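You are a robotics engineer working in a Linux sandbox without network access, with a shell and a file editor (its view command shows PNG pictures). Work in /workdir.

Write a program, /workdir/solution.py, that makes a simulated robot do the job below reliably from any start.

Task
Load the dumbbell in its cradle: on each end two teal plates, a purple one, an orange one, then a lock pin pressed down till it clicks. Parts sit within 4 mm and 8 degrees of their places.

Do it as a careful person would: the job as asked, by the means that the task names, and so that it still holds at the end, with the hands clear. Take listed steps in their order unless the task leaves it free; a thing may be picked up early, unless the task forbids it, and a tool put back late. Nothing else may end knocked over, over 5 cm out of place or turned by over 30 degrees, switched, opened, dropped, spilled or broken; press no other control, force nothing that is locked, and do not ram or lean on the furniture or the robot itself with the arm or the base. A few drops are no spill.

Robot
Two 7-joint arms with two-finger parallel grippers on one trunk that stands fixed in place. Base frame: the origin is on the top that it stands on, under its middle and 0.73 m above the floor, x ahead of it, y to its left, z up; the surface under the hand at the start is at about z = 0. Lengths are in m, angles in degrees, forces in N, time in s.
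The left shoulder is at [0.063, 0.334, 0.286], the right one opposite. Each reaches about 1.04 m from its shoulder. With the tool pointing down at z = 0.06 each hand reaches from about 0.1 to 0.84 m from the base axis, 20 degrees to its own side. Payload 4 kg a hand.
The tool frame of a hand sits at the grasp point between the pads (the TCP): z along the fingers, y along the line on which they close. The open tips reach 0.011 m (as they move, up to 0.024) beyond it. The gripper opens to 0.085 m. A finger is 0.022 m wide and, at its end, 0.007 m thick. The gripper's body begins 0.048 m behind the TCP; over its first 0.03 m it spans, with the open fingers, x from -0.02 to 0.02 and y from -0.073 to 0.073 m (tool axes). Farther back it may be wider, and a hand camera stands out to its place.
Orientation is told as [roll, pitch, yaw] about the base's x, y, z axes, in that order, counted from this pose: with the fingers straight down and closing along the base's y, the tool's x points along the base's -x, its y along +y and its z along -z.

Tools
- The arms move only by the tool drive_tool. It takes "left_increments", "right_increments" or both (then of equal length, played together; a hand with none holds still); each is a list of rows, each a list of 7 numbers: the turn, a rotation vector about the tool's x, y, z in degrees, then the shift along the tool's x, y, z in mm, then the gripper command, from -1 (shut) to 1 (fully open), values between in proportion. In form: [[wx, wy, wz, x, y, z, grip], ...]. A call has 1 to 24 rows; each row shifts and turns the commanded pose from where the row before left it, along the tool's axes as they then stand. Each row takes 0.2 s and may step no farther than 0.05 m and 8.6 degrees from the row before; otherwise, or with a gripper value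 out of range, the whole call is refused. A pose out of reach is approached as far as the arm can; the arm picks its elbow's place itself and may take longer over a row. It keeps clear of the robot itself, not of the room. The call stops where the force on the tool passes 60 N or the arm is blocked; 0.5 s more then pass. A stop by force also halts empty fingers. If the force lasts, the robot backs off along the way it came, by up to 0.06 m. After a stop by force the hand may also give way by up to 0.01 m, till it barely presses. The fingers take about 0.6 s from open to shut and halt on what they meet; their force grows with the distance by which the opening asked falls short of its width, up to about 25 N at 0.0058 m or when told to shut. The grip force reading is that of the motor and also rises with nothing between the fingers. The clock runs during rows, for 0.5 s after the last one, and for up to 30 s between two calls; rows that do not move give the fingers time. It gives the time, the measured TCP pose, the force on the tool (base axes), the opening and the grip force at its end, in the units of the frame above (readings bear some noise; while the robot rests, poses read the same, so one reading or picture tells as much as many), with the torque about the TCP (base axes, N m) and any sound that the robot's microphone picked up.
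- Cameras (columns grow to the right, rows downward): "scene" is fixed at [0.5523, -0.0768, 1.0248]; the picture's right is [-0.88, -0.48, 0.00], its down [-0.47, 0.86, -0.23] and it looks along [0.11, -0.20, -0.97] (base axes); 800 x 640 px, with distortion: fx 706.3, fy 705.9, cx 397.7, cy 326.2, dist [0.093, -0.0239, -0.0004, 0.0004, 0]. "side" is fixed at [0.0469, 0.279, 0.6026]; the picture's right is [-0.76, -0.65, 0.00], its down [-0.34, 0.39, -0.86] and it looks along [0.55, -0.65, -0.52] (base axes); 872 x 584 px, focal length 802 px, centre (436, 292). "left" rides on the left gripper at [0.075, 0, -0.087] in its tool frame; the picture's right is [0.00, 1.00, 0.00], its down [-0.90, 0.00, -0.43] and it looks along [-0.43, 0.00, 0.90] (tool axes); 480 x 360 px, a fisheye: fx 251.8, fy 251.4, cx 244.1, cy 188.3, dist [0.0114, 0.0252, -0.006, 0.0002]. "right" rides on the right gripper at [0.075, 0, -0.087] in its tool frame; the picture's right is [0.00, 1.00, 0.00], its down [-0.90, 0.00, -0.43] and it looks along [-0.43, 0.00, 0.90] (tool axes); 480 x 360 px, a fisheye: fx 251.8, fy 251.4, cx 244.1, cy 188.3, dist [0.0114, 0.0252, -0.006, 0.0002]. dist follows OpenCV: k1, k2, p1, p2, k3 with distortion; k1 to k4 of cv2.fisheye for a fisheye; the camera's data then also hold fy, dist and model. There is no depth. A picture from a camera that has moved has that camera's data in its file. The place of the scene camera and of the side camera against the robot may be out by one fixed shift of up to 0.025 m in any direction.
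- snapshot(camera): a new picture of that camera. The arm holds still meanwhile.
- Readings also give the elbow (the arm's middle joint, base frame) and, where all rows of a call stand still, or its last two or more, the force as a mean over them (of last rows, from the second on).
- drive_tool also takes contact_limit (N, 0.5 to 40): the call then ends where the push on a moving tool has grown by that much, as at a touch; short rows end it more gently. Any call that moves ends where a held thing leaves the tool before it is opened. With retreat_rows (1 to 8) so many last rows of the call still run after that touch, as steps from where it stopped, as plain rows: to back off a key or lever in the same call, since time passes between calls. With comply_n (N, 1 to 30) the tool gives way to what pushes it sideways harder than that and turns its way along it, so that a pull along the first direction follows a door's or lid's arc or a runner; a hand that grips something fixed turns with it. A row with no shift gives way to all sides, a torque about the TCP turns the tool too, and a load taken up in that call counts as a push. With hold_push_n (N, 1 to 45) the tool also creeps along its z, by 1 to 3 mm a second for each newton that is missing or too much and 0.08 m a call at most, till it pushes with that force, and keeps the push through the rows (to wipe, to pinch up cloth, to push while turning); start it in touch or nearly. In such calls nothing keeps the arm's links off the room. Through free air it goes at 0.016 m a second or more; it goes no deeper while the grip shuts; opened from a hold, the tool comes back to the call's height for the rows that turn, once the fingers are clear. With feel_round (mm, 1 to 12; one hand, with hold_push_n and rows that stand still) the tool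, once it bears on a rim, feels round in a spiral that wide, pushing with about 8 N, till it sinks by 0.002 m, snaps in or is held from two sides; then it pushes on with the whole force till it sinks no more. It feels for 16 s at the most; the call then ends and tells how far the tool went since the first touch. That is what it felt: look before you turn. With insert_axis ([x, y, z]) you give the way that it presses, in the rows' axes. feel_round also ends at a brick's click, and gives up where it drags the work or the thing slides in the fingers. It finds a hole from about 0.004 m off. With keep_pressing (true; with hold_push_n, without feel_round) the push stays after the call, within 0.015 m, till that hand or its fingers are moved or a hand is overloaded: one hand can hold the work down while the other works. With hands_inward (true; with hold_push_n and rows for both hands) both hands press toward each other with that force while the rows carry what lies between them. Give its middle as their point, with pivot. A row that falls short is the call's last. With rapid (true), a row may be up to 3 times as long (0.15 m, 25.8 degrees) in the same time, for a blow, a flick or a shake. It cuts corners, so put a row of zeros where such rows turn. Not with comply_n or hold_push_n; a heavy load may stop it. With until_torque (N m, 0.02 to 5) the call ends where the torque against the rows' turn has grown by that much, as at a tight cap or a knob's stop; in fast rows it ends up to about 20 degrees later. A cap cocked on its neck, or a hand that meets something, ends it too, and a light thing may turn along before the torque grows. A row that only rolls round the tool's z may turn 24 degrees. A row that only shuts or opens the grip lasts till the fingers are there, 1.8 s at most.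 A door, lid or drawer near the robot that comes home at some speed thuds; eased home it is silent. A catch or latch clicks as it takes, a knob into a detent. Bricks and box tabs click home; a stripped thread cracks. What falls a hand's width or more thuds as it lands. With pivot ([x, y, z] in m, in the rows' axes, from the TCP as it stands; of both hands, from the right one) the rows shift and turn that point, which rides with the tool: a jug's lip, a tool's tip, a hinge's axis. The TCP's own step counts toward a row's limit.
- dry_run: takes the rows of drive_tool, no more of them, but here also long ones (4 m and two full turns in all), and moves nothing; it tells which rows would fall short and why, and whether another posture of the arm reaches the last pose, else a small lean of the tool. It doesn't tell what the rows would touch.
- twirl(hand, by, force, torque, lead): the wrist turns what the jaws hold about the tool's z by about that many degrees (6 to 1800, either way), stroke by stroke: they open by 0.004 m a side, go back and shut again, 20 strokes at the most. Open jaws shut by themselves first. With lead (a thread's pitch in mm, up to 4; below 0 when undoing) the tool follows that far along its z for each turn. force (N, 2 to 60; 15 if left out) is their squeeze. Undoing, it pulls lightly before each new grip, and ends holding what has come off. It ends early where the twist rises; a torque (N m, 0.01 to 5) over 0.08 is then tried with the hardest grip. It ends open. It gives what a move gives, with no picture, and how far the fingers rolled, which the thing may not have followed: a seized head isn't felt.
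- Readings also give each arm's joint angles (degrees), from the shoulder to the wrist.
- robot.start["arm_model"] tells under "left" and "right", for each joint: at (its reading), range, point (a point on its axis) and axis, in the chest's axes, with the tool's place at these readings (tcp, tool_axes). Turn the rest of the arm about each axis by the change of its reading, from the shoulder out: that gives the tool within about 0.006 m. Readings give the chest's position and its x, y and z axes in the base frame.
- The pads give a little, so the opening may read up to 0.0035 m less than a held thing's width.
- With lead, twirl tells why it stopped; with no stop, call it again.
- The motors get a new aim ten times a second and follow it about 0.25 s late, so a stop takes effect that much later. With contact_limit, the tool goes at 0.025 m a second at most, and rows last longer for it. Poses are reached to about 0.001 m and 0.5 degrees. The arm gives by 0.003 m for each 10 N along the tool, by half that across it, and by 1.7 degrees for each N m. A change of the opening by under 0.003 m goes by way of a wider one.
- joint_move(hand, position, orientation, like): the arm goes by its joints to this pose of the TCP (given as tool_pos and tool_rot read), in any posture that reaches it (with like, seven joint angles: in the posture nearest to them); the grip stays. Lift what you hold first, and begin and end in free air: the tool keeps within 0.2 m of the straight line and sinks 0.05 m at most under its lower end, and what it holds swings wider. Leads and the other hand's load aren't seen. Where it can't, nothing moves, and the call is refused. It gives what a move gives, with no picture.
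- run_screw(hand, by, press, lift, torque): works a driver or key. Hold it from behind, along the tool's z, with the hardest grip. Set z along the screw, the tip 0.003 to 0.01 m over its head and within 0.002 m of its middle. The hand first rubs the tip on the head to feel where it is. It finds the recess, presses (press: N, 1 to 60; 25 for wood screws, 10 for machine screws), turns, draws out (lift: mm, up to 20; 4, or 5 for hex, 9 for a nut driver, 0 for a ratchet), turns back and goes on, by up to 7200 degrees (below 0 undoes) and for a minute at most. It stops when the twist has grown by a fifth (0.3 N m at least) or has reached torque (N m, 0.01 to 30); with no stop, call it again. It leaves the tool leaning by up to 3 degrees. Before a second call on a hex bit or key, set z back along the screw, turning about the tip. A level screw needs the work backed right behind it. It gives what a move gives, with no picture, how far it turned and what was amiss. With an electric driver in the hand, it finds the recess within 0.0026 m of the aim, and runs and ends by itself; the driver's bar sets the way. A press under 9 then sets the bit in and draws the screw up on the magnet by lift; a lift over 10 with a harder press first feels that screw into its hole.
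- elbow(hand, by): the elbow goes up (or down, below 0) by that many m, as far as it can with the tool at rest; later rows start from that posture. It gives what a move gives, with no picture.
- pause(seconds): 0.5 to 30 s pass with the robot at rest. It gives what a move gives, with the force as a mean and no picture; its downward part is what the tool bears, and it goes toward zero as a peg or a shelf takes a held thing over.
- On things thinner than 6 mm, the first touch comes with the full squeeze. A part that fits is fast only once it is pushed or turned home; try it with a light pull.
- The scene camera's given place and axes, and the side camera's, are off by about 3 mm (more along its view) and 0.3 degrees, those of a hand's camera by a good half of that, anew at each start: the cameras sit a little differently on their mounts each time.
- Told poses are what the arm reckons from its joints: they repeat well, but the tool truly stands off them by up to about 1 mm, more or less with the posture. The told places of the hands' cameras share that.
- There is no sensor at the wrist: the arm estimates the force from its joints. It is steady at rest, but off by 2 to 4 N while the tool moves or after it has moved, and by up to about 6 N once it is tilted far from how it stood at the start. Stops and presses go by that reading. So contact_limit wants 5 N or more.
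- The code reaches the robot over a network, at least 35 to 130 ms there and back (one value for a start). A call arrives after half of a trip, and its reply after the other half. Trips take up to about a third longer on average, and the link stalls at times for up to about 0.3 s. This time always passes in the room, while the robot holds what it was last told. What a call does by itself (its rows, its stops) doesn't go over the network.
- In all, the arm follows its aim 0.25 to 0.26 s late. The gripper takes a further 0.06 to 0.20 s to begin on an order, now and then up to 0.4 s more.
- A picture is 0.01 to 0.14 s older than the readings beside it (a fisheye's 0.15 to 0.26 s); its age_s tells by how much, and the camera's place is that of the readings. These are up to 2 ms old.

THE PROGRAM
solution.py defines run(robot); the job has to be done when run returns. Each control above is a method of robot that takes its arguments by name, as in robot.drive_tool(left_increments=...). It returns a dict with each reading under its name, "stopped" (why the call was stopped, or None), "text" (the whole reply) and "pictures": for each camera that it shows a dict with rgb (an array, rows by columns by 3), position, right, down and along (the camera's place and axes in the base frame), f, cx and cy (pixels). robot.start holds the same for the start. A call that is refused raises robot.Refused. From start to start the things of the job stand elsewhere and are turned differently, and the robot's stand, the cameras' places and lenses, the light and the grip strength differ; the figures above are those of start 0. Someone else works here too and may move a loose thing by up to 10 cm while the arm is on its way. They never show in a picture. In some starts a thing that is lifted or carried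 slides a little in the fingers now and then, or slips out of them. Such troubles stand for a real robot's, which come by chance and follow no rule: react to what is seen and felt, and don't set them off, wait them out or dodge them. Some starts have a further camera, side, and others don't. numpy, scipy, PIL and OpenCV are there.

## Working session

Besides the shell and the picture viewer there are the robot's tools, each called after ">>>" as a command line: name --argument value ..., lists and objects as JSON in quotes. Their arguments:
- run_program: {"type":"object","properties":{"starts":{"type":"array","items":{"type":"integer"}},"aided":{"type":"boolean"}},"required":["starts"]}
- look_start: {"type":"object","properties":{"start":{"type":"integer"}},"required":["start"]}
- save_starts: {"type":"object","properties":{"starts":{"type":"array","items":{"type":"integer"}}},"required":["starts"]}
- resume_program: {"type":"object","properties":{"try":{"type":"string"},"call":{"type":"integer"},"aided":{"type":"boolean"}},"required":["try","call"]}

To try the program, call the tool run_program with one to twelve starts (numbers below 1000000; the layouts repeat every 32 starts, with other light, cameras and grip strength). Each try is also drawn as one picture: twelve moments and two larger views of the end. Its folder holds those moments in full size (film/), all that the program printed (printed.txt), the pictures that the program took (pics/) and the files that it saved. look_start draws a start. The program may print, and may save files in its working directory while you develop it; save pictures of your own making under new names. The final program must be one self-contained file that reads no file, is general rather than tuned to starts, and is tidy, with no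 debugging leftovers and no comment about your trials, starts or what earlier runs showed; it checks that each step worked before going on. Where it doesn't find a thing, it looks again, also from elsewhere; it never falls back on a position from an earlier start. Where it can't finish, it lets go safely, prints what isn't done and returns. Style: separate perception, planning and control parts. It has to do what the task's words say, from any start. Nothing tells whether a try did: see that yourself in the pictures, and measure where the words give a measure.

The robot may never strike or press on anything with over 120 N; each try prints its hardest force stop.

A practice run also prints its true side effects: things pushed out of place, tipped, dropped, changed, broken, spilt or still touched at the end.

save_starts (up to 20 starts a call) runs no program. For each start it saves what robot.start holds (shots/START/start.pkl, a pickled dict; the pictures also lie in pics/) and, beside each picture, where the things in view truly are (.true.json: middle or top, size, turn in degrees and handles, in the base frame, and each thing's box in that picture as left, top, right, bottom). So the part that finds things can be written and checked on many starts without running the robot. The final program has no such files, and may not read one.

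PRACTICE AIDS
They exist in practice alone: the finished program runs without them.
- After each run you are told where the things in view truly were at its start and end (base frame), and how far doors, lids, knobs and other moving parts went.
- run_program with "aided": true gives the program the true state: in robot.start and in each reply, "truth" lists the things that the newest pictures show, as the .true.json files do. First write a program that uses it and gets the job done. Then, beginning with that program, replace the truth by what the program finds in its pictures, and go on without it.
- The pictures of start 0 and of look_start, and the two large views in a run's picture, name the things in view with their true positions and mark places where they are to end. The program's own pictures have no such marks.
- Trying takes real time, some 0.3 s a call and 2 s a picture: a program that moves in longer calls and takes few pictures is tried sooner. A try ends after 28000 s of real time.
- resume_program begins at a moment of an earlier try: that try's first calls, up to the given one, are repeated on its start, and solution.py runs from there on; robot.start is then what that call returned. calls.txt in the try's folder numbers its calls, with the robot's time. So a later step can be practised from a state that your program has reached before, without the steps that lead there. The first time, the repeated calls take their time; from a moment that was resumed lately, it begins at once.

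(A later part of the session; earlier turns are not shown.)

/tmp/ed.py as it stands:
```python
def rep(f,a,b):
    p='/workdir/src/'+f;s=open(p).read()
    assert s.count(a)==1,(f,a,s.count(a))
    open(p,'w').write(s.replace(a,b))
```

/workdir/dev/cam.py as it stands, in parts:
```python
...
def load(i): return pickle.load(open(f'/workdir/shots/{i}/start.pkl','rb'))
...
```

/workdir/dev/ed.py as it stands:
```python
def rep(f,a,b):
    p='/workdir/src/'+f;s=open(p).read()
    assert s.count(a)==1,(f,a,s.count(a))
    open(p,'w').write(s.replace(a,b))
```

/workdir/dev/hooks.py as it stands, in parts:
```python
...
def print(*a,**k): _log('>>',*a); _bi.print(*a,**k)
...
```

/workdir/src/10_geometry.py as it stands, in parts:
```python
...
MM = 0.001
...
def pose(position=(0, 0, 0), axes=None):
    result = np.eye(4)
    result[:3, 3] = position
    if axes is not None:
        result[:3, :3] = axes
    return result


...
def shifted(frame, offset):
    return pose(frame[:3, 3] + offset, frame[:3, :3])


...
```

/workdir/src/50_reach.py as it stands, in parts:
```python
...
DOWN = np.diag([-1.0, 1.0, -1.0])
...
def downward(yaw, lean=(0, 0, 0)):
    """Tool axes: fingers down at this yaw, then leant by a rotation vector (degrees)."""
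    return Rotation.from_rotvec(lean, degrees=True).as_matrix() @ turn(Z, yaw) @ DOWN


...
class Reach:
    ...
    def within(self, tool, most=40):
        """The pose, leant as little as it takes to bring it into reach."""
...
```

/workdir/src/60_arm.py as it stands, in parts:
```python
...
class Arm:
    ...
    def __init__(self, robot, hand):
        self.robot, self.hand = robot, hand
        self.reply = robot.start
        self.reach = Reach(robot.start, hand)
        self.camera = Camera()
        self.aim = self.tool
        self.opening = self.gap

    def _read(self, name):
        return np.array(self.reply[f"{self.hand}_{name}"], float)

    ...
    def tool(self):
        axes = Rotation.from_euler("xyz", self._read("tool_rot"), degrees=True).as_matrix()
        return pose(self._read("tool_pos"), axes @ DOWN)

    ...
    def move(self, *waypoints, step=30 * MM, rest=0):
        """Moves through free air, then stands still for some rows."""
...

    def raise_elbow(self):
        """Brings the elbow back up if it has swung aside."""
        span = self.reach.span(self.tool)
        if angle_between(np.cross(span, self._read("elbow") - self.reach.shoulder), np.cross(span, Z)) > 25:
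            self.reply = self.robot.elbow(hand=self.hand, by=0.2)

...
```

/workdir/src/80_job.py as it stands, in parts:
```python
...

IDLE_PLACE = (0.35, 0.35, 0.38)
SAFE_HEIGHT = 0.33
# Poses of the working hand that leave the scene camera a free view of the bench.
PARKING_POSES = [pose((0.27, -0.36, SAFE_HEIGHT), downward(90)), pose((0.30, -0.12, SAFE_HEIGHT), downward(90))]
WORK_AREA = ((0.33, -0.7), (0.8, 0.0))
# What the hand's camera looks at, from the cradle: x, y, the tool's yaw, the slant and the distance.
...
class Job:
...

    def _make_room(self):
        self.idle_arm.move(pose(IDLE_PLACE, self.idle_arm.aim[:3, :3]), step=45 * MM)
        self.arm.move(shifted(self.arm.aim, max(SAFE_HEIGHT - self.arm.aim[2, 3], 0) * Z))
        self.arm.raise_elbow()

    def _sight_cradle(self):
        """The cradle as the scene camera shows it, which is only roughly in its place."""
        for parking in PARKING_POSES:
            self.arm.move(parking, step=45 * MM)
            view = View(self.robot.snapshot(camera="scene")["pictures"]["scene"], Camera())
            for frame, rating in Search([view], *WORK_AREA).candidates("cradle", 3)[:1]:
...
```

```bash
cd /workdir; cat dev/hooks.py dev/trace.py dev/lg.sh; ls runs/018_start32; head -30 runs/018_start32/log.txt | cut -c1-260
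```

```text
# ---- dev hooks ----
import pickle as _pk, time as _tm, builtins as _bi, traceback as _tb
_SHOTS=[]; _LOG=[]; _NOTES=[]
def _log(*a):
    _LOG.append(' '.join(str(x) for x in a))
    try:
        with open('log.txt','a') as f: f.write(_LOG[-1]+'\n')
    except Exception: pass
def print(*a,**k): _log('>>',*a); _bi.print(*a,**k)
class _Spy:
    def __init__(s,r):
        s._r=r; s.start=r.start; s.Refused=r.Refused; s.state=r.start; s.n=0
        if 'arm_model' not in r.start: s.start['arm_model']=_pk.load(open('/workdir/shots/0/start.pkl','rb'))['arm_model']
    def __getattr__(s,name):
        f=getattr(s._r,name)
        def g(**k):
            r=f(**k); s.n+=1
            if name=='snapshot':
                p=dict(r['pictures'][k['camera']]);p['cam']=k['camera'];p['tag']='%d:%d'%(len(_SHOTS),s.n)
                p['state']={a:b for a,b in s.state.items() if a not in('pictures','arm_model')};p['truth']=r.get('truth')
                _SHOTS.append(p); _log('  [%d] shot %d %s'%(s.n,len(_SHOTS)-1,k['camera']))
            elif name!='dry_run':
                s.state=r; h='left' if 'left_increments' in k or k.get('hand')=='left' else 'right'
                o={a:b for a,b in k.items() if 'incr' not in a}
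                known=('time_s','left','right','chest')
                extra=[l for l in r['text'].split('\n') if not l.startswith(known)]
                more={a:b for a,b in r.items() if not a.startswith(known+('stopped','text','pictures','truth'))}
                _log('  [%d] %s'%(s.n,name[:5]),len(k.get(h+'_increments',[])),o or '','t',r['time_s'],np.round(np.array(r[h+'_tool_pos'])*1e3,1).tolist(),r[h+'_tool_rot'],'F',r[h+'_wrist_force'],'gap',round(r[h+'_finger_gap']*1e3,1),r[h+'_finger_force'],'q',[round(q) for q in r[h+'_joint angles']],*extra,more or '')
            return r
        return g
import os as _os
if _os.path.exists('/workdir/dev/trace.py'): exec(open('/workdir/dev/trace.py').read())
_run=run
def run(robot):
    t=_tm.time()
    try: _run(_Spy(robot))
    except Exception:
        _log(_tb.format_exc()); _bi.print(_tb.format_exc()[-500:])
    finally:
        _pk.dump(_SHOTS,open('shots.pkl','wb')); _pk.dump(_NOTES,open('notes.pkl','wb')); print('real %.0f s, cpu %.0f s'%(_tm.time()-t,_tm.process_time()))
def _wrap(cls,name,before=None,after=None):
    f=getattr(cls,name)
    def g(self,*a,**k):
        c=before(self,*a,**k) if before else None
        r=f(self,*a,**k)
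        if after: after(self,r,c,*a,**k)
        return r
    setattr(cls,name,g)
def _mm(v): return np.round(np.asarray(v)*1e3,1).tolist()
_KINDS={'large weight plate':'teal','medium weight plate':'purple','small weight plate':'orange','dumbbell bar':'bar','lock pin':'pin','bar rest':'rest','plate rack':'rack'}
def _err(t):
    T=_SHOTS[-1].get('truth') if _SHOTS else None
    c=[x for x in T or [] if _KINDS.get(x['name'])==t.kind]
    if not c: return ''
    m=t.position+{'pin':.013*t.axis,'rest':.0185*Z,'rack':.019*Z}.get(t.kind,0)
    x=min(c,key=lambda x:np.linalg.norm(m-x['centre']))
    return 'err %s tilt %s'%(_mm(m-x['centre']),x['tilt'])
def _ydesc(r,t): return 'y%.0f l%.0f'%(r._lean_and_yaw(t)[1],lean_of(t))
def _b_perform(self,step):
    t=step[0];d=''
    if isinstance(step,Transfer):
        p=step.placement;d='-> %s %s|%s short %.0f cost %.1f'%(p.berth.host.kind,_ydesc(self.reach,t.frame@step.grasp.stance),_ydesc(self.reach,p.berth.frame(p.seat)@step.grasp.hold),p.short*1e3,step.grasp.cost)
    _log('STEP',type(step).__name__,t.kind,_mm(t.position),d,'cpu %.0f'%_tm.process_time())
    _NOTES.append(('step',len(_SHOTS),[(x.kind,x.frame.copy()) for x in self.scene.things],self.arm.camera.correction.copy(),list(self.agenda.rack_homes)))
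_wrap(Worker,'perform',_b_perform)
def _b_confirm(self,t,views,*a,**k):
    _NOTES.append(('confirm',len(_SHOTS),[(x.kind,x.frame.copy()) for x in self.things],views[0].camera.correction.copy(),self.things.index(t)));return t.frame.copy()
def _a_confirm(self,r,c,t,views,*a,**k):
    sh,L=agreement(t,views,self.without(t))
    _log('    confirm',t.kind,r,'a%.2f/%.0f'%(sh,L),'moved',_mm(t.position-c[:3,3]),'%.1fdeg'%separation(c,t.frame)[1],_err(t))
_wrap(Scene,'confirm',_b_confirm,_a_confirm)
def _a_update(self,r,c,views,*a):
    _log('SURVEY missing',self.missing(),' | '.join('%s %s %s'%(t.kind,np.round(t.position*1e3).astype(int).tolist(),('ax%s'%t.axis.round(2).tolist()) if t.kind in('pin','bar') else '') for t in self.things),'cpu %.0f'%_tm.process_time())
    _NOTES.append(('survey',len(_SHOTS),[(x.kind,x.frame.copy()) for x in self.things],views[0].camera.correction.copy(),len(views)))
_wrap(Scene,'update',None,_a_update)
_wrap(Scene,'examine_bar',None,lambda self,r,c,*a:_log('    examine_bar',r,'roll %.0f'%Dumbbell(self).roll,'offset',_mm(Dumbbell(self).offset),_err(self.one('bar'))))
_wrap(Arm,'feel',None,lambda self,r,c,*a,**k:_log('    feel short %.1f'%(r*1e3)))
MOST_SETBACKS=16
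#!/bin/bash
# compact log: lg.sh RUN [from] [to]
grep -v "^  \[[0-9]*\] shot" /workdir/runs/$1/log.txt | awk '!/^  \[[0-9]+\] drive/ || /stopped|lick|ound|hold_push/' | sed -E "s/q \[[^]]*\]//; s/the commanded pose now lies.*got//; s/the force on the tool changed by as much as was asked/CONTACT/; s/\(right hand\)//; s/    confirm/ c/; s/, /,/g" | cut -c1-${W:-200} | sed -n "${2:-1},${3:-9999}p"
calls.txt
film
film.png
log.txt
notes.pkl
pics
printed.txt
shots.pkl
solution.py
  [1] drive 10  t 3.9 [349.5, 350.4, 380.0] [-0.1, 0.0, 0.0] F [-1.3, -1.6, -0.8] gap 85.3 0.1 q [59, -9, 55, 98, 7, 88, 175] 
  [2] drive 1  t 4.6 [381.9, -385.8, 330.1] [0.0, -0.1, 0.1] F [-1.0, -0.4, -0.1] gap 85.3 0.0 q [107, -43, 67, 101, 39, 96, 139] 
  [3] elbow 0 {'hand': 'right', 'by': 0.2} t 6.8 [381.9, -385.4, 329.7] [0.0, 0.0, 0.0] F [-1.6, -0.6, -0.5] gap 85.3 0.0 q [92, -14, 89, 101, 14, 79, 174] 
  [4] drive 12  t 9.5 [282.8, -362.4, 329.3] [0.0, 0.0, 79.7] F [-0.5, 0.0, 1.2] gap 85.3 0.0 q [122, -62, 36, 113, 36, 118, 176] 
>> Setback: the right arm fell short by 13 mm and 10 degrees.
  [5] drive 1  t 10.3 [282.9, -362.2, 329.4] [0.1, 0.0, 79.6] F [-1.4, 0.3, 0.8] gap 85.3 0.1 q [122, -61, 36, 113, 36, 118, 176] 
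  [6] drive 7  t 11.1 [282.6, -361.5, 332.5] [0.0, 0.0, 79.6] F [-0.2, 1.8, -0.6] gap 85.3 0.0 q [122, -61, 36, 113, 36, 118, 176] 
>> Setback: the right arm fell short by 57 mm and 0 degrees.
  [7] drive 1  t 11.8 [282.6, -361.5, 332.4] [0.1, 0.0, 79.6] F [-0.1, 1.8, -0.3] gap 85.3 0.0 q [122, -61, 36, 113, 36, 118, 176] 
  [8] drive 7  t 12.6 [281.1, -359.9, 335.2] [-0.3, -0.2, 79.2] F [-0.9, -1.0, 0.4] gap 85.3 0.0 q [122, -61, 36, 113, 35, 117, 175] 
>> Setback: the right arm fell short by 57 mm and 1 degrees.
  [9] drive 2  t 13.3 [279.4, -358.6, 334.0] [-0.3, -0.2, 80.1] F [-0.2, 0.3, 0.7] gap 85.3 0.1 q [122, -61, 36, 113, 35, 117, 175] 
>> Setback: the right arm fell short by 10 mm and 10 degrees.
  [10] drive 1  t 14.1 [279.5, -358.7, 334.0] [-0.2, -0.2, 80.1] F [-0.5, 0.2, 0.9] gap 85.3 0.0 q [122, -61, 36, 113, 35, 117, 175] 
  [11] drive 8  t 14.9 [279.0, -358.0, 336.7] [-0.2, -0.2, 80.1] F [1.1, 0.3, 0.3] gap 85.3 0.0 q [122, -60, 36, 113, 35, 117, 175] 
>> Setback: the right arm fell short by 57 mm and 0 degrees.
  [12] drive 1  t 15.6 [279.0, -358.0, 336.6] [-0.2, -0.2, 80.1] F [0.8, 0.3, -0.1] gap 85.3 0.0 q [122, -60, 36, 113, 35, 117, 175] 
  [13] drive 8  t 16.4 [278.9, -357.1, 339.1] [-0.2, -0.2, 80.1] F [1.0, 0.9, 0.1] gap 85.3 0.1 q [122, -60, 35, 112, 35, 118, 175] 
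>> Setback: the right arm fell short by 58 mm and 0 degrees.
  [14] drive 2  t 17.2 [276.9, -356.7, 337.2] [-0.3, -0.2, 80.6] F [-0.6, 0.5, -0.5] gap 85.3 0.0 q [122, -60, 35, 113, 34, 117, 176] 
>> Setback: the right arm fell short by 11 mm and 9 degrees.
  [15] drive 1  t 18.0 [277.1, -356.8, 337.3] [-0.2, -0.2, 80.6] F [-0.4, 0.9, -0.4] gap 85.3 0.0 q [122, -60, 35, 113, 34, 117, 176] 
  [16] drive 8  t 18.7 [276.6, -355.8, 340.1] [-0.3, -0.2, 80.6] F [-0.8, -1.1, 0.1] gap 85.3 0.0 q [122, -60, 35, 112, 34, 117, 176] 
>> Setback: the right arm fell short by 57 mm and 0 degrees.
  [17] drive 1  t 19.5 [276.6, -355.9, 339.9] [-0.2, -0.2, 80.6] F [-1.1, -0.5, 0.4] gap 85.3 0.1 q [122, -60, 35, 112, 34, 117, 176] 
  [18] drive 8  t 20.3 [276.1, -355.0, 342.3] [-0.3, -0.2, 80.6] F [-0.7, 0.7, -0.2] gap 85.3 0.0 q [122, -60, 35, 112, 34, 118, 176] 
>> Setback: the right arm fell short by 58 mm and 0 degrees.
  [19] drive 2  t 21.0 [274.6, -354.6, 340.2] [-0.7, -0.4, 81.1] F [0.5, 1.2, -0.2] gap 85.3 0.0 q [122, -60, 34, 113, 34, 117, 176] 
>> Setback: the right arm fell short by 12 mm and 9 degrees.
  [20] drive 1  t 21.8 [274.7, -354.6, 340.2] [-0.7, -0.4, 81.1] F [0.6, 1.3, -0.6] gap 85.3 0.0 q [122, -60, 34, 113, 34, 117, 176] 
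```

>>> save_starts --starts '[32,64,96,128,33,34,35,36,37,38,39,42,43,44,45,47,48,52,54,55]'

```text
shots/32: start.pkl, pics/000_scene.true.json, pics/000_right.true.json, pics/000_left.true.json, pics/000_side.true.json
shots/64: start.pkl, pics/000_scene.true.json, pics/000_right.true.json, pics/000_left.true.json, pics/000_side.true.json
shots/96: start.pkl, pics/000_scene.true.json, pics/000_right.true.json, pics/000_left.true.json, pics/000_side.true.json
shots/128: start.pkl, pics/000_scene.true.json, pics/000_right.true.json, pics/000_left.true.json, pics/000_side.true.json
shots/33: start.pkl, pics/000_scene.true.json, pics/000_right.true.json, pics/000_left.true.json, pics/000_side.true.json
shots/34: start.pkl, pics/000_scene.true.json, pics/000_right.true.json, pics/000_left.true.json, pics/000_side.true.json
shots/35: start.pkl, pics/000_scene.true.json, pics/000_right.true.json, pics/000_left.true.json, pics/000_side.true.json
shots/36: start.pkl, pics/000_scene.true.json, pics/000_right.true.json, pics/000_left.true.json, pics/000_side.true.json
shots/37: start.pkl, pics/000_scene.true.json, pics/000_right.true.json, pics/000_left.true.json, pics/000_side.true.json
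shots/38: start.pkl, pics/000_scene.true.json, pics/000_right.true.json, pics/000_left.true.json, pics/000_side.true.json
shots/39: start.pkl, pics/000_scene.true.json, pics/000_right.true.json, pics/000_left.true.json, pics/000_side.true.json
shots/42: start.pkl, pics/000_scene.true.json, pics/000_right.true.json, pics/000_left.true.json, pics/000_side.true.json
shots/43: start.pkl, pics/000_scene.true.json, pics/000_right.true.json, pics/000_left.true.json, pics/000_side.true.json
shots/44: start.pkl, pics/000_scene.true.json, pics/000_right.true.json, pics/000_left.true.json, pics/000_side.true.json
shots/45: start.pkl, pics/000_scene.true.json, pics/000_right.true.json, pics/000_left.true.json, pics/000_side.true.json
shots/47: start.pkl, pics/000_scene.true.json, pics/000_right.true.json, pics/000_left.true.json, pics/000_side.true.json
shots/48: start.pkl, pics/000_scene.true.json, pics/000_right.true.json, pics/000_left.true.json, pics/000_side.true.json
shots/52: start.pkl, pics/000_scene.true.json, pics/000_right.true.json, pics/000_left.true.json, pics/000_side.true.json
shots/54: start.pkl, pics/000_scene.true.json, pics/000_right.true.json, pics/000_left.true.json, pics/000_side.true.json
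shots/55: start.pkl, pics/000_scene.true.json, pics/000_right.true.json, pics/000_left.true.json, pics/000_side.true.json
```

```bash
cd /workdir; python3 - <<'E'
import pickle,glob
for s in [32, 64, 96, 128, 33, 34, 35, 36, 37, 38, 39, 42, 43, 44, 45, 47, 48, 52, 54, 55]:
    st=pickle.load(open(f'/workdir/shots/{s}/start.pkl','rb'))
    print(s, [round(x) for x in st['right_joint angles']], [round(x,2) for x in st['right_tool_pos']], [round(x) for x in st['right_tool_rot']], '|', [round(x) for x in st['left_joint angles']], [round(x,2) for x in st['left_tool_pos']])
print(st['arm_model']['right'])
E
for s in 40 41 46 49 50 51 53 57 61 62 63; do head -4 runs/018_start$s/log.txt | grep -o "\] [a-z]* \|q \[[^]]*\]" | tr '\n' ' '; echo; done
```

```text
32 [107, -43, 68, 103, 40, 95, 138] [0.38, -0.39, 0.32] [0, 0, 0] | [47, 37, 4, 42, -2, 101, 136] [0.45, -0.07, 0.37]
64 [14, 14, 42, 98, -10, 72, -149] [0.43, -0.46, 0.28] [0, 0, 0] | [50, 36, 13, 44, -8, 100, 140] [0.46, -0.06, 0.37]
96 [-11, 28, 31, 80, -14, 76, -138] [0.48, -0.58, 0.27] [0, 0, 0] | [44, 32, 6, 51, -3, 97, 140] [0.46, -0.02, 0.37]
128 [16, 23, 51, 83, -18, 82, -144] [0.48, -0.47, 0.32] [0, 0, 0] | [45, 35, 3, 46, -2, 99, 137] [0.46, -0.05, 0.37]
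33 [-3, 13, 35, 97, -8, 72, -140] [0.39, -0.53, 0.29] [0, 0, 0] | [43, 32, 2, 50, -1, 98, 139] [0.46, -0.03, 0.37]
34 [1, 8, 33, 93, -4, 80, -148] [0.38, -0.5, 0.34] [0, 0, 0] | [47, 34, 8, 48, -5, 99, 140] [0.46, -0.05, 0.37]
35 [-1, 15, 37, 87, -9, 81, -142] [0.42, -0.53, 0.33] [0, 0, 0] | [31, 31, -19, 55, 9, 96, 134] [0.46, -0.0, 0.37]
36 [27, 15, 61, 85, -13, 88, -146] [0.43, -0.46, 0.37] [0, 0, 0] | [46, 36, 4, 44, -2, 100, 136] [0.46, -0.06, 0.37]
37 [-6, 11, 33, 84, -6, 87, -141] [0.39, -0.54, 0.37] [0, 0, 0] | [28, 31, -24, 55, 12, 96, 133] [0.46, 0.0, 0.37]
38 [-12, 19, 28, 94, -9, 70, -138] [0.42, -0.56, 0.26] [0, 0, 0] | [39, 37, -15, 43, 9, 101, 130] [0.46, -0.06, 0.37]
39 [0, 8, 33, 95, -4, 78, -147] [0.38, -0.5, 0.33] [0, 0, 0] | [47, 36, 6, 43, -4, 101, 137] [0.46, -0.07, 0.37]
42 [35, 10, 59, 96, -9, 79, -155] [0.41, -0.41, 0.33] [0, 0, 0] | [31, 26, -10, 62, 4, 92, 140] [0.46, 0.03, 0.37]
43 [7, 18, 44, 83, -12, 84, -144] [0.45, -0.5, 0.34] [0, 0, 0] | [46, 37, 4, 43, -2, 101, 136] [0.45, -0.07, 0.37]
44 [16, 25, 52, 88, -20, 76, -143] [0.48, -0.47, 0.28] [0, 0, 0] | [30, 42, -12, 46, 8, 92, 141] [0.54, -0.01, 0.3]
45 [0, 19, 42, 80, -12, 86, -138] [0.44, -0.54, 0.35] [0, 0, 0] | [37, 28, -3, 58, 1, 94, 141] [0.46, 0.01, 0.37]
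47 [14, 12, 47, 99, -9, 73, -145] [0.4, -0.48, 0.29] [0, 0, 0] | [30, 42, -12, 49, 8, 90, 140] [0.54, -0.01, 0.29]
48 [28, 22, 59, 96, -20, 74, -145] [0.46, -0.43, 0.27] [0, 0, 0] | [33, 28, -9, 58, 4, 94, 139] [0.46, 0.02, 0.37]
52 [8, 18, 43, 94, -13, 73, -143] [0.44, -0.49, 0.28] [0, 0, 0] | [44, 31, 6, 52, -3, 97, 141] [0.46, -0.02, 0.37]
54 [-7, 20, 32, 94, -11, 70, -139] [0.43, -0.54, 0.26] [0, 0, 0] | [22, 39, -22, 52, 14, 91, 140] [0.54, 0.03, 0.31]
55 [-34, 20, 10, 85, -4, 75, -136] [0.4, -0.63, 0.29] [0, 0, 0] | [45, 35, 3, 46, -2, 99, 137] [0.46, -0.05, 0.37]
{'at': [-34.25, 20.5, 9.67, 84.78, -3.56, 74.92, -135.81], 'range': [[-175.0, 175.0], [-126.0, 126.0], [-175.0, 175.0], [2.0, 145.0], [-175.0, 175.0], [-117.0, 117.0], [-175.0, 175.0]], 'point': [[0.06, -0.33, -0.1283], [0.057, -0.3344, 0.0], [0.1143, -0.3812, 0.1971], [0.1795, -0.418, 0.3938], [0.3282, -0.5538, 0.3395], [0.4017, -0.625, 0.3121], [0.4021, -0.625, 0.1447]], 'axis': [[0.0, 0.0, 1.0], [0.5628, 0.8266, 0.0], [-0.2895, 0.1971, -0.9367], [0.6848, 0.7263, -0.0588], [-0.6923, 0.6737, 0.2585], [0.6976, 0.7165, 0.0011], [-0.0019, 0.0003, 1.0]], 'slides': [False, False, False, False, False, False, False], 'tcp': [0.4024, -0.625, 0.0026], 'tool_axes': [[-1.0, 0.0008, -0.0019], [0.0008, 1.0, -0.0003], [0.0019, -0.0003, -1.0]]}
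] drive  ] gap  q [59, -9, 55, 98, 7, 87, 175] ] elbow  ] gap  q [71, -7, 57, 99, 6, 85, 166] ] drive  ] gap  q [31, -13, 26, 110, 6, 81, -17] ] drive  ] gap  q [14, -15, 16, 114, 4, 80, -89] 
] drive  ] gap  q [59, -9, 55, 98, 7, 88, 175] ] drive  ] gap  q [11, -14, 14, 114, 3, 80, -88] ] shot  ] drive  ] gap  q [8, 2, 18, 101, 3, 77, -81] 
] drive  ] gap  q [60, -9, 55, 98, 7, 88, 175] ] drive  ] gap  q [-27, 22, 16, 76, -6, 83, -137] ] drive  ] gap  q [-12, -14, -2, 114, -1, 80, -80] ] shot  
] drive  ] gap  q [59, -9, 55, 98, 7, 87, 175] ] drive  ] gap  q [-15, 26, 31, 70, -13, 86, -136] ] drive  ] gap  q [4, -14, 9, 114, 2, 80, -86] ] shot  
] drive  ] gap  q [59, -8, 55, 98, 7, 87, 175] ] drive  ] gap  q [-1, -14, 6, 114, 2, 80, -84] ] shot  ] drive  ] gap  q [1, 2, 3, 101, 4, 78, -89] 
] drive  ] gap  q [60, -8, 55, 98, 7, 87, 175] ] drive  ] gap  q [19, 16, 48, 88, -12, 81, -151] ] drive  ] gap  q [35, -18, 30, 115, 9, 81, -98] ] shot  
] drive  ] gap  q [58, -8, 54, 98, 7, 87, 175] ] drive  ] gap  q [14, -15, 16, 114, 4, 80, -89] ] shot  ] drive  ] gap  q [12, 2, 22, 100, 3, 77, -81] 
] drive  ] gap  q [-78, 29, -110, 95, 27, 95, 148] ] drive  ] gap  q [0, 21, 38, 80, -13, 84, -142] ] drive  ] gap  q [16, -15, 18, 114, 5, 80, -90] ] shot  
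] drive  ] gap  q [59, -8, 55, 97, 7, 88, 175] ] drive  ] gap  q [-15, 30, 31, 66, -15, 88, -136] ] drive  ] gap  q [5, -14, 9, 114, 3, 79, -86] ] shot  
] drive  ] gap  q [59, -9, 55, 97, 7, 88, 175] ] drive  ] gap  q [4, 19, 40, 83, -12, 82, -144] ] drive  ] gap  q [20, -15, 20, 114, 6, 80, -91] ] shot  
] drive  ] gap  q [-74, 32, -112, 95, 30, 98, 142] ] drive  ] gap  q [14, -14, 16, 114, 4, 80, -89] ] shot  ] drive  ] gap  q [5, 18, 29, 82, -6, 81, -67] 
```

```bash
cd /workdir; python3 - <<'E'
exec(open('/workdir/dev/ed.py').read())
rep('60_arm.py','''        self.opening = self.gap

''','''        self.opening = self.gap
        self.cramped = False            # whether a move has fallen short in the present posture

''')
rep('60_arm.py','''            self.aim = self.tool
            raise''','''            self.aim, self.cramped = self.tool, True
            raise''')
rep('60_arm.py','''    def raise_elbow(self):''','''    def unwind(self, tool, posture):
        """Goes to the pose by the joints, into the posture nearest to the given angles."""
        angles = Rotation.from_matrix(tool[:3, :3] @ DOWN).as_euler("xyz", degrees=True)
        self.reply = self.robot.joint_move(hand=self.hand, position=tool[:3, 3].tolist(),
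                                           orientation=angles.tolist(), like=list(posture))
        self.aim, self.cramped = self.tool, False

    def raise_elbow(self):''')
rep('80_job.py','''IDLE_PLACE = (0.35, 0.35, 0.38)
''','''IDLE_POSE = pose((0.35, 0.35, 0.38), downward(45))
''')
rep('80_job.py','''WORK_AREA =''','''PARKING_POSTURE = (6, -14, 10, 114, 2, 80, -86)
WORK_AREA =''')
rep('80_job.py','''    def _make_room(self):
        self.idle_arm.move(pose(IDLE_PLACE, self.idle_arm.aim[:3, :3]), step=45 * MM)
        self.arm.move(shifted(self.arm.aim, max(SAFE_HEIGHT - self.arm.aim[2, 3], 0) * Z))
        self.arm.raise_elbow()
''','''    def _make_room(self):
        self.idle_arm.move(IDLE_POSE, step=45 * MM)

    def _take_posture(self):
        """Lifts the hand and parks it with the elbow up and the wrist in the middle of its range."""
        if self.arm.aim[2, 3] < SAFE_HEIGHT:
            lifted = shifted(self.arm.aim, (SAFE_HEIGHT - self.arm.aim[2, 3]) * Z)
            self.arm.move(self.arm.reach.within(lifted))
        self.arm.unwind(PARKING_POSES[0], PARKING_POSTURE)
''')
E
grep -n "STEP\|>>\|SURVEY" runs/018_start51/log.txt | sed -E 's/SURVEY missing (\[[^]]*\]).*/SURVEY \1/' | cut -c1-170
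```

```text
25:SURVEY []
28:STEP Transfer pin [437.8, -377.7, 34.4] -> rack y240 l3|y230 l0 short 8 cost 0.0 cpu 16
40:>> DROP pin [440.0, -374.0, 106.0]
42:>> Setback: the right arm was stopped: emulated slip.
82:SURVEY ['pin']
116:SURVEY ['pin']
154:SURVEY ['pin']
192:SURVEY ['pin']
193:STEP Transfer pin [626.2, -398.2, 21.2] -> rack y258 l30|y276 l61 short 13 cost 4.8 cpu 32
218:STEP Transfer bar [571.9, -300.4, 31.9] -> cradle y180 l5|y180 l5 short 0 cost 0.0 cpu 33
228:>> DROP bar [571.0, -300.0, 70.0]
230:>> Setback: the right arm was stopped: emulated slip.
270:SURVEY ['pin']
303:SURVEY ['pin']
342:SURVEY ['pin']
379:SURVEY ['pin']
380:STEP Transfer bar [571.0, -299.8, 32.0] -> cradle y179 l5|y180 l5 short 0 cost 0.0 cpu 50
411:STEP Transfer teal [423.7, -198.7, 54.7] -> bar y275 l10|y270 l0 short 19 cost 0.0 cpu 51
437:STEP Stroke teal [462.5, -415.2, 58.0]  cpu 52
449:STEP Transfer teal [664.7, -203.1, 54.6] -> bar y264 l0|y270 l0 short 19 cost 0.0 cpu 52
465:>> DROP plate [679.0, -416.0, 168.0]
467:>> Setback: the right arm was stopped: emulated slip.
513:>> Setback: the teal plate would not go into its place.
553:SURVEY ['pin']
583:SURVEY ['pin']
620:SURVEY ['pin']
656:SURVEY ['pin']
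657:STEP Transfer teal [738.3, -427.7, 44.6] -> bar y264 l10|y270 l5 short 19 cost 0.0 cpu 71
682:STEP Stroke teal [622.4, -415.2, 58.0]  cpu 72
694:STEP Transfer teal [334.2, -207.2, 54.1] -> bar y275 l10|y270 l0 short 21 cost 1.0 cpu 72
721:STEP Stroke teal [448.2, -414.9, 58.0]  cpu 73
733:STEP Transfer teal [799.1, -217.1, 54.7] -> bar y265 l21|y270 l0 short 21 cost 2.5 cpu 73
749:>> Setback: the right arm was stopped: stopped in row 5 (right hand): the held thing left the tool; the commanded pose is now the measured one.
788:SURVEY ['pin']
822:SURVEY ['pin']
858:SURVEY ['pin']
895:SURVEY ['pin']
896:STEP Transfer teal [729.8, -408.6, 6.0] -> bench y300 l46|y238 l45 short 0 cost 13.0 cpu 95
905:>> Setback: the right arm was stopped: stopped in row 5 (right hand): the held thing left the tool; the commanded pose is now the measured one.
945:SURVEY ['pin']
978:SURVEY []
979:STEP Transfer pin [440.2, -209.2, 73.6] -> bench y193 l50|y271 l11 short 1 cost 0.0 cpu 111
985:>> Setback: the pin is not where it should be.
1024:SURVEY ['pin']
1058:SURVEY ['pin']
1094:SURVEY ['pin']
1130:SURVEY ['pin']
1131:STEP Transfer teal [724.6, -411.0, 6.1] -> bench y105 l46|y298 l45 short 0 cost 13.0 cpu 136
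1145:>> Setback: the right arm was stopped: stopped in row 2 (right hand): the held thing left the tool; the commanded pose is now the measured one.
1183:SURVEY ['pin']
1216:SURVEY ['pin']
1253:SURVEY ['pin']
1290:SURVEY ['pin']
1291:STEP Transfer teal [726.5, -415.5, 5.8] -> bench y89 l46|y297 l45 short 0 cost 13.0 cpu 155
1302:>> Setback: the right arm was stopped: stopped in row 4 (right hand): the held thing left the tool; the commanded pose is now the measured one.
1340:SURVEY ['pin']
1368:SURVEY ['pin']
1405:SURVEY ['pin']
1440:SURVEY ['pin']
1441:STEP Transfer teal [719.6, -415.0, 6.1] -> bench y104 l46|y297 l45 short 0 cost 13.0 cpu 173
1456:>> DROP plate [741.0, -397.0, 119.0]
1458:>> Setback: the right arm was stopped: emulated slip.
1497:SURVEY ['pin']
1530:SURVEY ['pin']
1567:SURVEY ['pin']
1603:SURVEY ['pin']
1604:STEP Transfer teal [714.4, -417.6, 5.4] -> bench y120 l47|y299 l45 short 0 cost 13.0 cpu 196
1620:>> DROP plate [707.0, -372.0, 121.0]
1622:>> Setback: the right arm was stopped: emulated slip.
1661:SURVEY ['pin']
1693:SURVEY []
1694:STEP Transfer teal [744.1, -501.6, 6.9] -> bench y225 l44|y304 l46 short 0 cost 13.0 cpu 210
1699:>> Setback: the right arm fell short by 9 mm and 1 degrees.
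1702:>> Setback: the right arm fell short by 9 mm and 1 degrees.
1741:SURVEY ['pin']
1774:SURVEY ['pin']
1810:SURVEY ['pin']
1846:SURVEY ['pin']
1847:STEP Transfer teal [744.0, -501.7, 6.7] -> bench y105 l47|y298 l45 short 0 cost 13.0 cpu 228
1858:>> Setback: the right arm was stopped: stopped in row 5 (right hand): the held thing left the tool; the commanded pose is now the measured one.
1896:SURVEY ['pin']
1927:SURVEY []
1928:STEP Transfer teal [755.4, -497.4, 6.7] -> bench y270 l46|y238 l45 short 4 cost 13.0 cpu 241
1941:>> Setback: the right arm was stopped: stopped in row 2 (right hand): the held thing left the tool; the commanded pose is now the measured one.
1982:SURVEY ['pin']
2014:SURVEY ['pin']
2050:SURVEY ['pin']
2087:SURVEY ['pin']
2088:STEP Transfer teal [768.0, -504.5, 7.0] -> bench y270 l47|y238 l45 short 4 cost 13.0 cpu 270
2101:>> Setback: the right arm was stopped: stopped in row 7 (right hand): the held thing left the tool; the commanded pose is now the measured one.
2107:>> Not done: the near end lacks plates (purple, orange); the near end is not locked; the far end lacks plates (teal, purple, orange); the far end is not locked.
2108:>> real 3518 s, cpu 270 s
```

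```bash
cd /workdir; sed -n '465,513p;896,906p;1131,1146p;1291,1303p;1441,1458p;1694,1703p;1847,1859p' runs/018_start51/log.txt | grep -v "\] shot" | sed -E "s/the commanded pose now lies.*got//; s/the force on the tool changed by as much as was asked/CONTACT/; s/\(right hand\)//; s/    confirm/ c/; s/, /,/g; s/q \[[^]]*\]//" | cut -c1-190 | sed -n '1,12p;40,140p'
```

```text
>> DROP plate [679.0,-416.0,168.0]
  [302] drive 4  t 498.8 [679.1,-415.5,109.9] [-0.2,0.0,-89.9] F [1.1,-0.8,-0.4] gap 11.6 36.7  
>> Setback: the right arm was stopped: emulated slip.
  [303] drive 2  t 499.9 [679.1,-415.0,164.4] [-0.3,0.1,-89.9] F [-1.3,-1.3,-7.4] gap 11.6 36.4  
  [304] drive 4  t 501.4 [741.4,-414.9,164.6] [-0.1,0.0,-96.3] F [-0.6,0.9,-6.2] gap 11.6 37.4  
  [305] drive 5  t 503.0 [741.0,-415.3,120.0] [-0.2,0.0,-96.3] F [-0.2,-0.6,-6.6] gap 11.6 37.1  
 c teal True a0.59/99 moved [0.6,-1.1,-13.8] 0.9deg err [1.5,12.7,13.2] tilt 91
  [307] drive 3  t 504.4 [739.4,-413.7,121.9] [0.6,0.0,-96.8] F [0.6,-0.1,-5.9] gap 11.6 36.8  
  [308] drive 10 {'contact_limit': 8} t 506.6 [739.7,-414.2,109.7] [0.6,0.0,-96.8] F [0.2,0.8,-4.8] gap 11.6 37.3  stopped in row 8 : CONTACT;  
    feel short 15.6
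  [309] drive 5  t 508.3 [739.8,-414.3,121.3] [0.6,0.0,-96.8] F [-1.2,0.0,-6.6] gap 11.6 36.7  
 c teal True a0.44/86 moved [0.5,-0.6,-14.5] 0.2deg err [1.7,13.0,11.8] tilt 90
    feel short 15.9
  [333] drive 5  t 539.9 [741.4,-414.8,121.2] [0.2,0.0,-96.1] F [-0.1,-1.1,-7.3] gap 11.6 36.8  
>> Setback: the teal plate would not go into its place.
STEP Transfer teal [729.8,-408.6,6.0] -> bench y300 l46|y238 l45 short 0 cost 13.0 cpu 95
  [572] drive 9  t 936.3 [722.5,-343.0,200.0] [1.4,-46.2,-60.9] F [1.0,2.9,-3.5] gap 45.2 0.0  
  [573] drive 8  t 938.5 [721.9,-343.5,77.8] [1.4,-46.3,-61.0] F [0.0,3.1,-3.0] gap 45.2 0.0  
 c teal True a1.00/129 moved [1.0,0.7,0.3] 1.2deg err [0.8,0.1,0.3] tilt 0
  [575] drive 15 {'contact_limit': 10} t 942.2 [750.3,-386.5,28.4] [-0.2,-45.6,-59.7] F [0.6,4.7,-1.6] gap 45.2 0.0  
    feel short -0.4
  [576] drive 1  t 943.7 [750.0,-387.3,29.7] [-0.1,-45.6,-59.8] F [0.3,3.0,1.3] gap 34.8 36.5  
  [577] drive 6  t 945.1 [751.0,-387.1,58.1] [0.0,-45.3,-59.9] F [-1.1,3.8,-2.7] gap 0.0 29.6  stopped in row 5 : the held thing left the tool; the commanded pose is now the measured one 
>> Setback: the right arm was stopped: stopped in row 5 : the held thing left the tool; the commanded pose is now the measured one.
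  [578] drive 1  t 946.3 [751.1,-387.0,58.0] [0.0,-45.3,-59.9] F [-0.6,3.5,-2.8] gap 8.1 0.0  
STEP Transfer teal [724.6,-411.0,6.1] -> bench y105 l46|y298 l45 short 0 cost 13.0 cpu 136
  [721] drive 24  t 1194.0 [654.7,-328.5,200.4] [23.8,24.1,152.8] F [-1.7,2.7,-1.3] gap 44.9 0.0  
  [722] drive 7  t 1196.0 [733.6,-346.9,199.9] [-1.6,46.0,103.9] F [-1.0,4.5,-3.0] gap 44.9 0.0  
  [723] elbow 0 {'hand': 'right','by': 0.2} t 1198.0 [733.5,-346.8,200.3] [-1.6,46.0,104.0] F [-0.2,4.5,-1.9] gap 44.9 0.1  
  [724] drive 8  t 1200.2 [733.8,-346.2,78.3] [-1.6,45.9,104.0] F [-1.2,4.3,-1.8] gap 44.9 0.0  
 c teal True a0.95/108 moved [0.2,0.8,0.2] 0.9deg err [-0.2,-0.2,0.3] tilt 0
  [726] drive 15 {'contact_limit': 10} t 1204.0 [747.8,-394.9,29.3] [-1.2,46.6,104.3] F [-1.1,2.4,-2.0] gap 44.9 0.1  
    feel short -0.3
  [727] drive 1  t 1205.2 [748.2,-394.9,30.3] [-0.3,47.0,105.1] F [1.6,2.4,1.7] gap 34.5 36.7  
  [728] drive 6  t 1207.0 [747.6,-394.4,58.7] [-1.0,46.8,104.5] F [0.4,3.5,-8.0] gap 33.5 37.2  
 c teal True a0.96/113 moved [-0.6,-0.6,-3.7] 4.9deg err [0.3,-0.9,0.1] tilt 3
  [730] drive 2  t 1208.5 [749.2,-393.1,100.4] [-1.3,47.0,104.5] F [1.7,5.5,-1.3] gap 0.0 26.4  stopped in row 2 : the held thing left the tool; the commanded pose is now the measured one 
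>> Setback: the right arm was stopped: stopped in row 2 : the held thing left the tool; the commanded pose is now the measured one.
  [731] drive 1  t 1209.5 [748.7,-392.9,99.3] [-1.2,47.0,104.6] F [1.1,6.2,-2.0] gap 8.1 0.1  
STEP Transfer teal [726.5,-415.5,5.8] -> bench y89 l46|y297 l45 short 0 cost 13.0 cpu 155
  [824] drive 24  t 1364.7 [702.2,-336.0,199.8] [11.8,38.0,110.7] F [0.5,4.2,-1.1] gap 45.2 0.1  
  [825] drive 3  t 1366.8 [751.2,-356.3,200.9] [-2.1,45.5,88.4] F [-0.1,4.9,-0.8] gap 45.2 0.0  
  [826] elbow 0 {'hand': 'right','by': 0.2} t 1368.1 [751.2,-356.6,201.2] [-2.2,45.5,88.4] F [-0.2,2.9,-0.4] gap 45.2 0.0  
  [827] drive 8  t 1370.3 [751.7,-356.7,78.9] [-2.1,45.5,88.4] F [-0.4,4.3,-2.1] gap 45.2 0.1  
 c teal True a0.96/108 moved [0.2,-0.1,0.2] 0.8deg err [-0.4,0.4,-0.1] tilt 0
  [829] drive 15 {'contact_limit': 10} t 1374.0 [753.2,-406.3,28.9] [-1.4,45.8,88.9] F [-0.3,3.4,-1.1] gap 45.2 0.0  
    feel short 0.1
  [830] drive 1  t 1375.5 [753.3,-406.9,30.4] [-1.3,46.0,89.2] F [1.1,2.2,1.4] gap 34.8 36.1  
  [831] drive 6  t 1376.8 [753.8,-405.7,52.4] [-1.7,45.9,88.9] F [-0.3,5.2,-2.1] gap 0.0 29.9  stopped in row 4 : the held thing left the tool; the commanded pose is now the measured one 
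>> Setback: the right arm was stopped: stopped in row 4 : the held thing left the tool; the commanded pose is now the measured one.
  [832] drive 1  t 1378.5 [754.1,-405.4,51.0] [-1.7,45.9,88.9] F [-0.8,4.6,-1.5] gap 8.1 0.0  
STEP Transfer teal [719.6,-415.0,6.1] -> bench y104 l46|y297 l45 short 0 cost 13.0 cpu 173
  [918] drive 24  t 1523.6 [674.7,-330.2,200.6] [15.2,35.2,132.8] F [-1.0,2.5,-2.0] gap 45.2 0.1  
  [919] drive 4  t 1525.0 [728.9,-350.9,200.0] [-2.2,45.6,103.4] F [-0.3,3.4,-1.1] gap 45.2 0.1  
  [920] elbow 0 {'hand': 'right','by': 0.2} t 1526.7 [728.4,-351.0,200.5] [-2.2,45.6,103.6] F [-1.8,4.9,-2.8] gap 45.2 0.0  
  [921] drive 8  t 1528.9 [728.9,-350.9,78.3] [-2.3,46.0,103.4] F [-0.5,3.6,-1.1] gap 45.2 0.0  
 c teal True a0.94/108 moved [0.3,0.7,0.2] 1.0deg err [-0.1,0.7,0.3] tilt 0
  [923] drive 15 {'contact_limit': 10} t 1532.7 [742.7,-399.0,28.5] [-1.3,46.8,104.2] F [-0.5,5.1,-1.0] gap 44.9 0.1  
    feel short -0.9
  [924] drive 1  t 1534.4 [742.9,-398.6,29.8] [-0.9,47.0,104.6] F [-2.1,4.6,1.0] gap 34.1 35.7  
  [925] drive 6  t 1536.2 [742.3,-398.2,58.3] [-1.4,46.9,104.3] F [-0.3,3.8,-6.6] gap 33.5 34.7  
 c teal True a0.96/113 moved [-0.4,-0.4,-3.4] 5.1deg err [0.3,-1.5,-0.2] tilt 3
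  [927] drive 3  t 1537.8 [742.5,-399.3,118.6] [-1.4,46.9,104.2] F [-0.9,3.4,-6.0] gap 33.5 34.7  
  [928] drive 4  t 1539.3 [737.0,-393.9,120.5] [23.2,40.3,142.4] F [-0.7,3.0,-3.6] gap 48.0 0.1  
>> DROP plate [741.0,-397.0,119.0]
  [929] drive 4  t 1541.5 [736.8,-393.7,119.4] [23.1,40.3,142.2] F [-0.4,3.0,-2.5] gap 0.0 29.6  
>> Setback: the right arm was stopped: emulated slip.
STEP Transfer teal [744.1,-501.6,6.9] -> bench y225 l44|y304 l46 short 0 cost 13.0 cpu 210
  [1081] drive 1  t 1799.9 [382.4,-345.0,164.2] [0.3,-19.7,-50.1] F [-1.2,1.5,-0.7] gap 85.2 0.0  
  [1082] drive 17  t 1803.9 [685.6,-521.3,162.5] [0.9,43.4,-134.3] F [-0.3,-2.7,-0.1] gap 45.2 0.0  
  [1083] elbow 0 {'hand': 'right','by': 0.2} t 1805.8 [685.2,-521.7,162.9] [1.2,43.5,-134.1] F [-0.3,-2.5,0.2] gap 45.2 0.1  
  [1084] drive 6  t 1807.6 [689.4,-522.9,88.3] [2.7,43.1,-133.3] F [-1.2,-2.9,-0.1] gap 45.2 0.1  the right forearm leant on something,up to 21 N {'the right forearm leant on something,up to
>> Setback: the right arm fell short by 9 mm and 1 degrees.
  [1085] drive 1  t 1808.6 [689.4,-522.6,89.8] [2.7,43.5,-133.0] F [-2.0,-1.5,-1.0] gap 52.0 0.0  the right forearm leant on something,up to 23 N {'the right forearm leant on something,up to
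  [1086] drive 8  t 1810.8 [655.8,-550.5,123.5] [1.3,43.4,-134.1] F [-0.3,-3.6,-0.7] gap 52.0 0.0  the right forearm leant on something,up to 23 N {'the right forearm leant on something,up t
>> Setback: the right arm fell short by 9 mm and 1 degrees.
  [1087] drive 1  t 1812.2 [655.8,-550.5,123.4] [1.3,43.4,-134.1] F [-0.1,-3.7,-1.5] gap 59.2 0.0  
STEP Transfer teal [744.0,-501.7,6.7] -> bench y105 l47|y298 l45 short 0 cost 13.0 cpu 228
  [1178] drive 24  t 1962.1 [631.0,-409.1,200.0] [24.6,24.1,153.1] F [-1.0,2.6,-1.9] gap 45.2 0.1  
  [1179] drive 7  t 1964.3 [703.2,-451.0,199.5] [-0.7,46.5,104.3] F [0.5,4.0,-2.7] gap 45.2 0.1  
  [1180] elbow 0 {'hand': 'right','by': 0.2} t 1965.9 [702.8,-451.1,200.0] [-0.7,46.5,104.3] F [-0.8,5.0,-2.7] gap 45.2 0.0  
  [1181] drive 8  t 1968.1 [702.5,-450.4,76.9] [-0.2,46.7,104.7] F [1.9,3.6,-2.4] gap 45.2 0.1  
 c teal True a1.00/109 moved [-0.5,0.1,0.1] 0.2deg err [-0.5,0.4,0.8] tilt 0
  [1183] drive 15 {'contact_limit': 10} t 1971.9 [715.6,-500.0,28.9] [-0.2,46.7,104.7] F [-0.7,4.3,-1.4] gap 45.2 0.1  
    feel short -0.6
  [1184] drive 1  t 1973.4 [715.6,-500.6,29.7] [-0.9,46.7,104.0] F [-0.4,2.9,-1.7] gap 34.5 37.2  
  [1185] drive 6  t 1974.9 [717.4,-499.1,62.5] [-0.9,46.6,104.5] F [-1.1,3.6,-1.3] gap 0.0 29.7  stopped in row 5 : the held thing left the tool; the commanded pose is now the measured one 
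>> Setback: the right arm was stopped: stopped in row 5 : the held thing left the tool; the commanded pose is now the measured one.
  [1186] drive 1  t 1976.1 [717.2,-499.2,62.0] [-0.9,46.6,104.5] F [-0.9,4.3,-2.3] gap 8.1 0.1  
```

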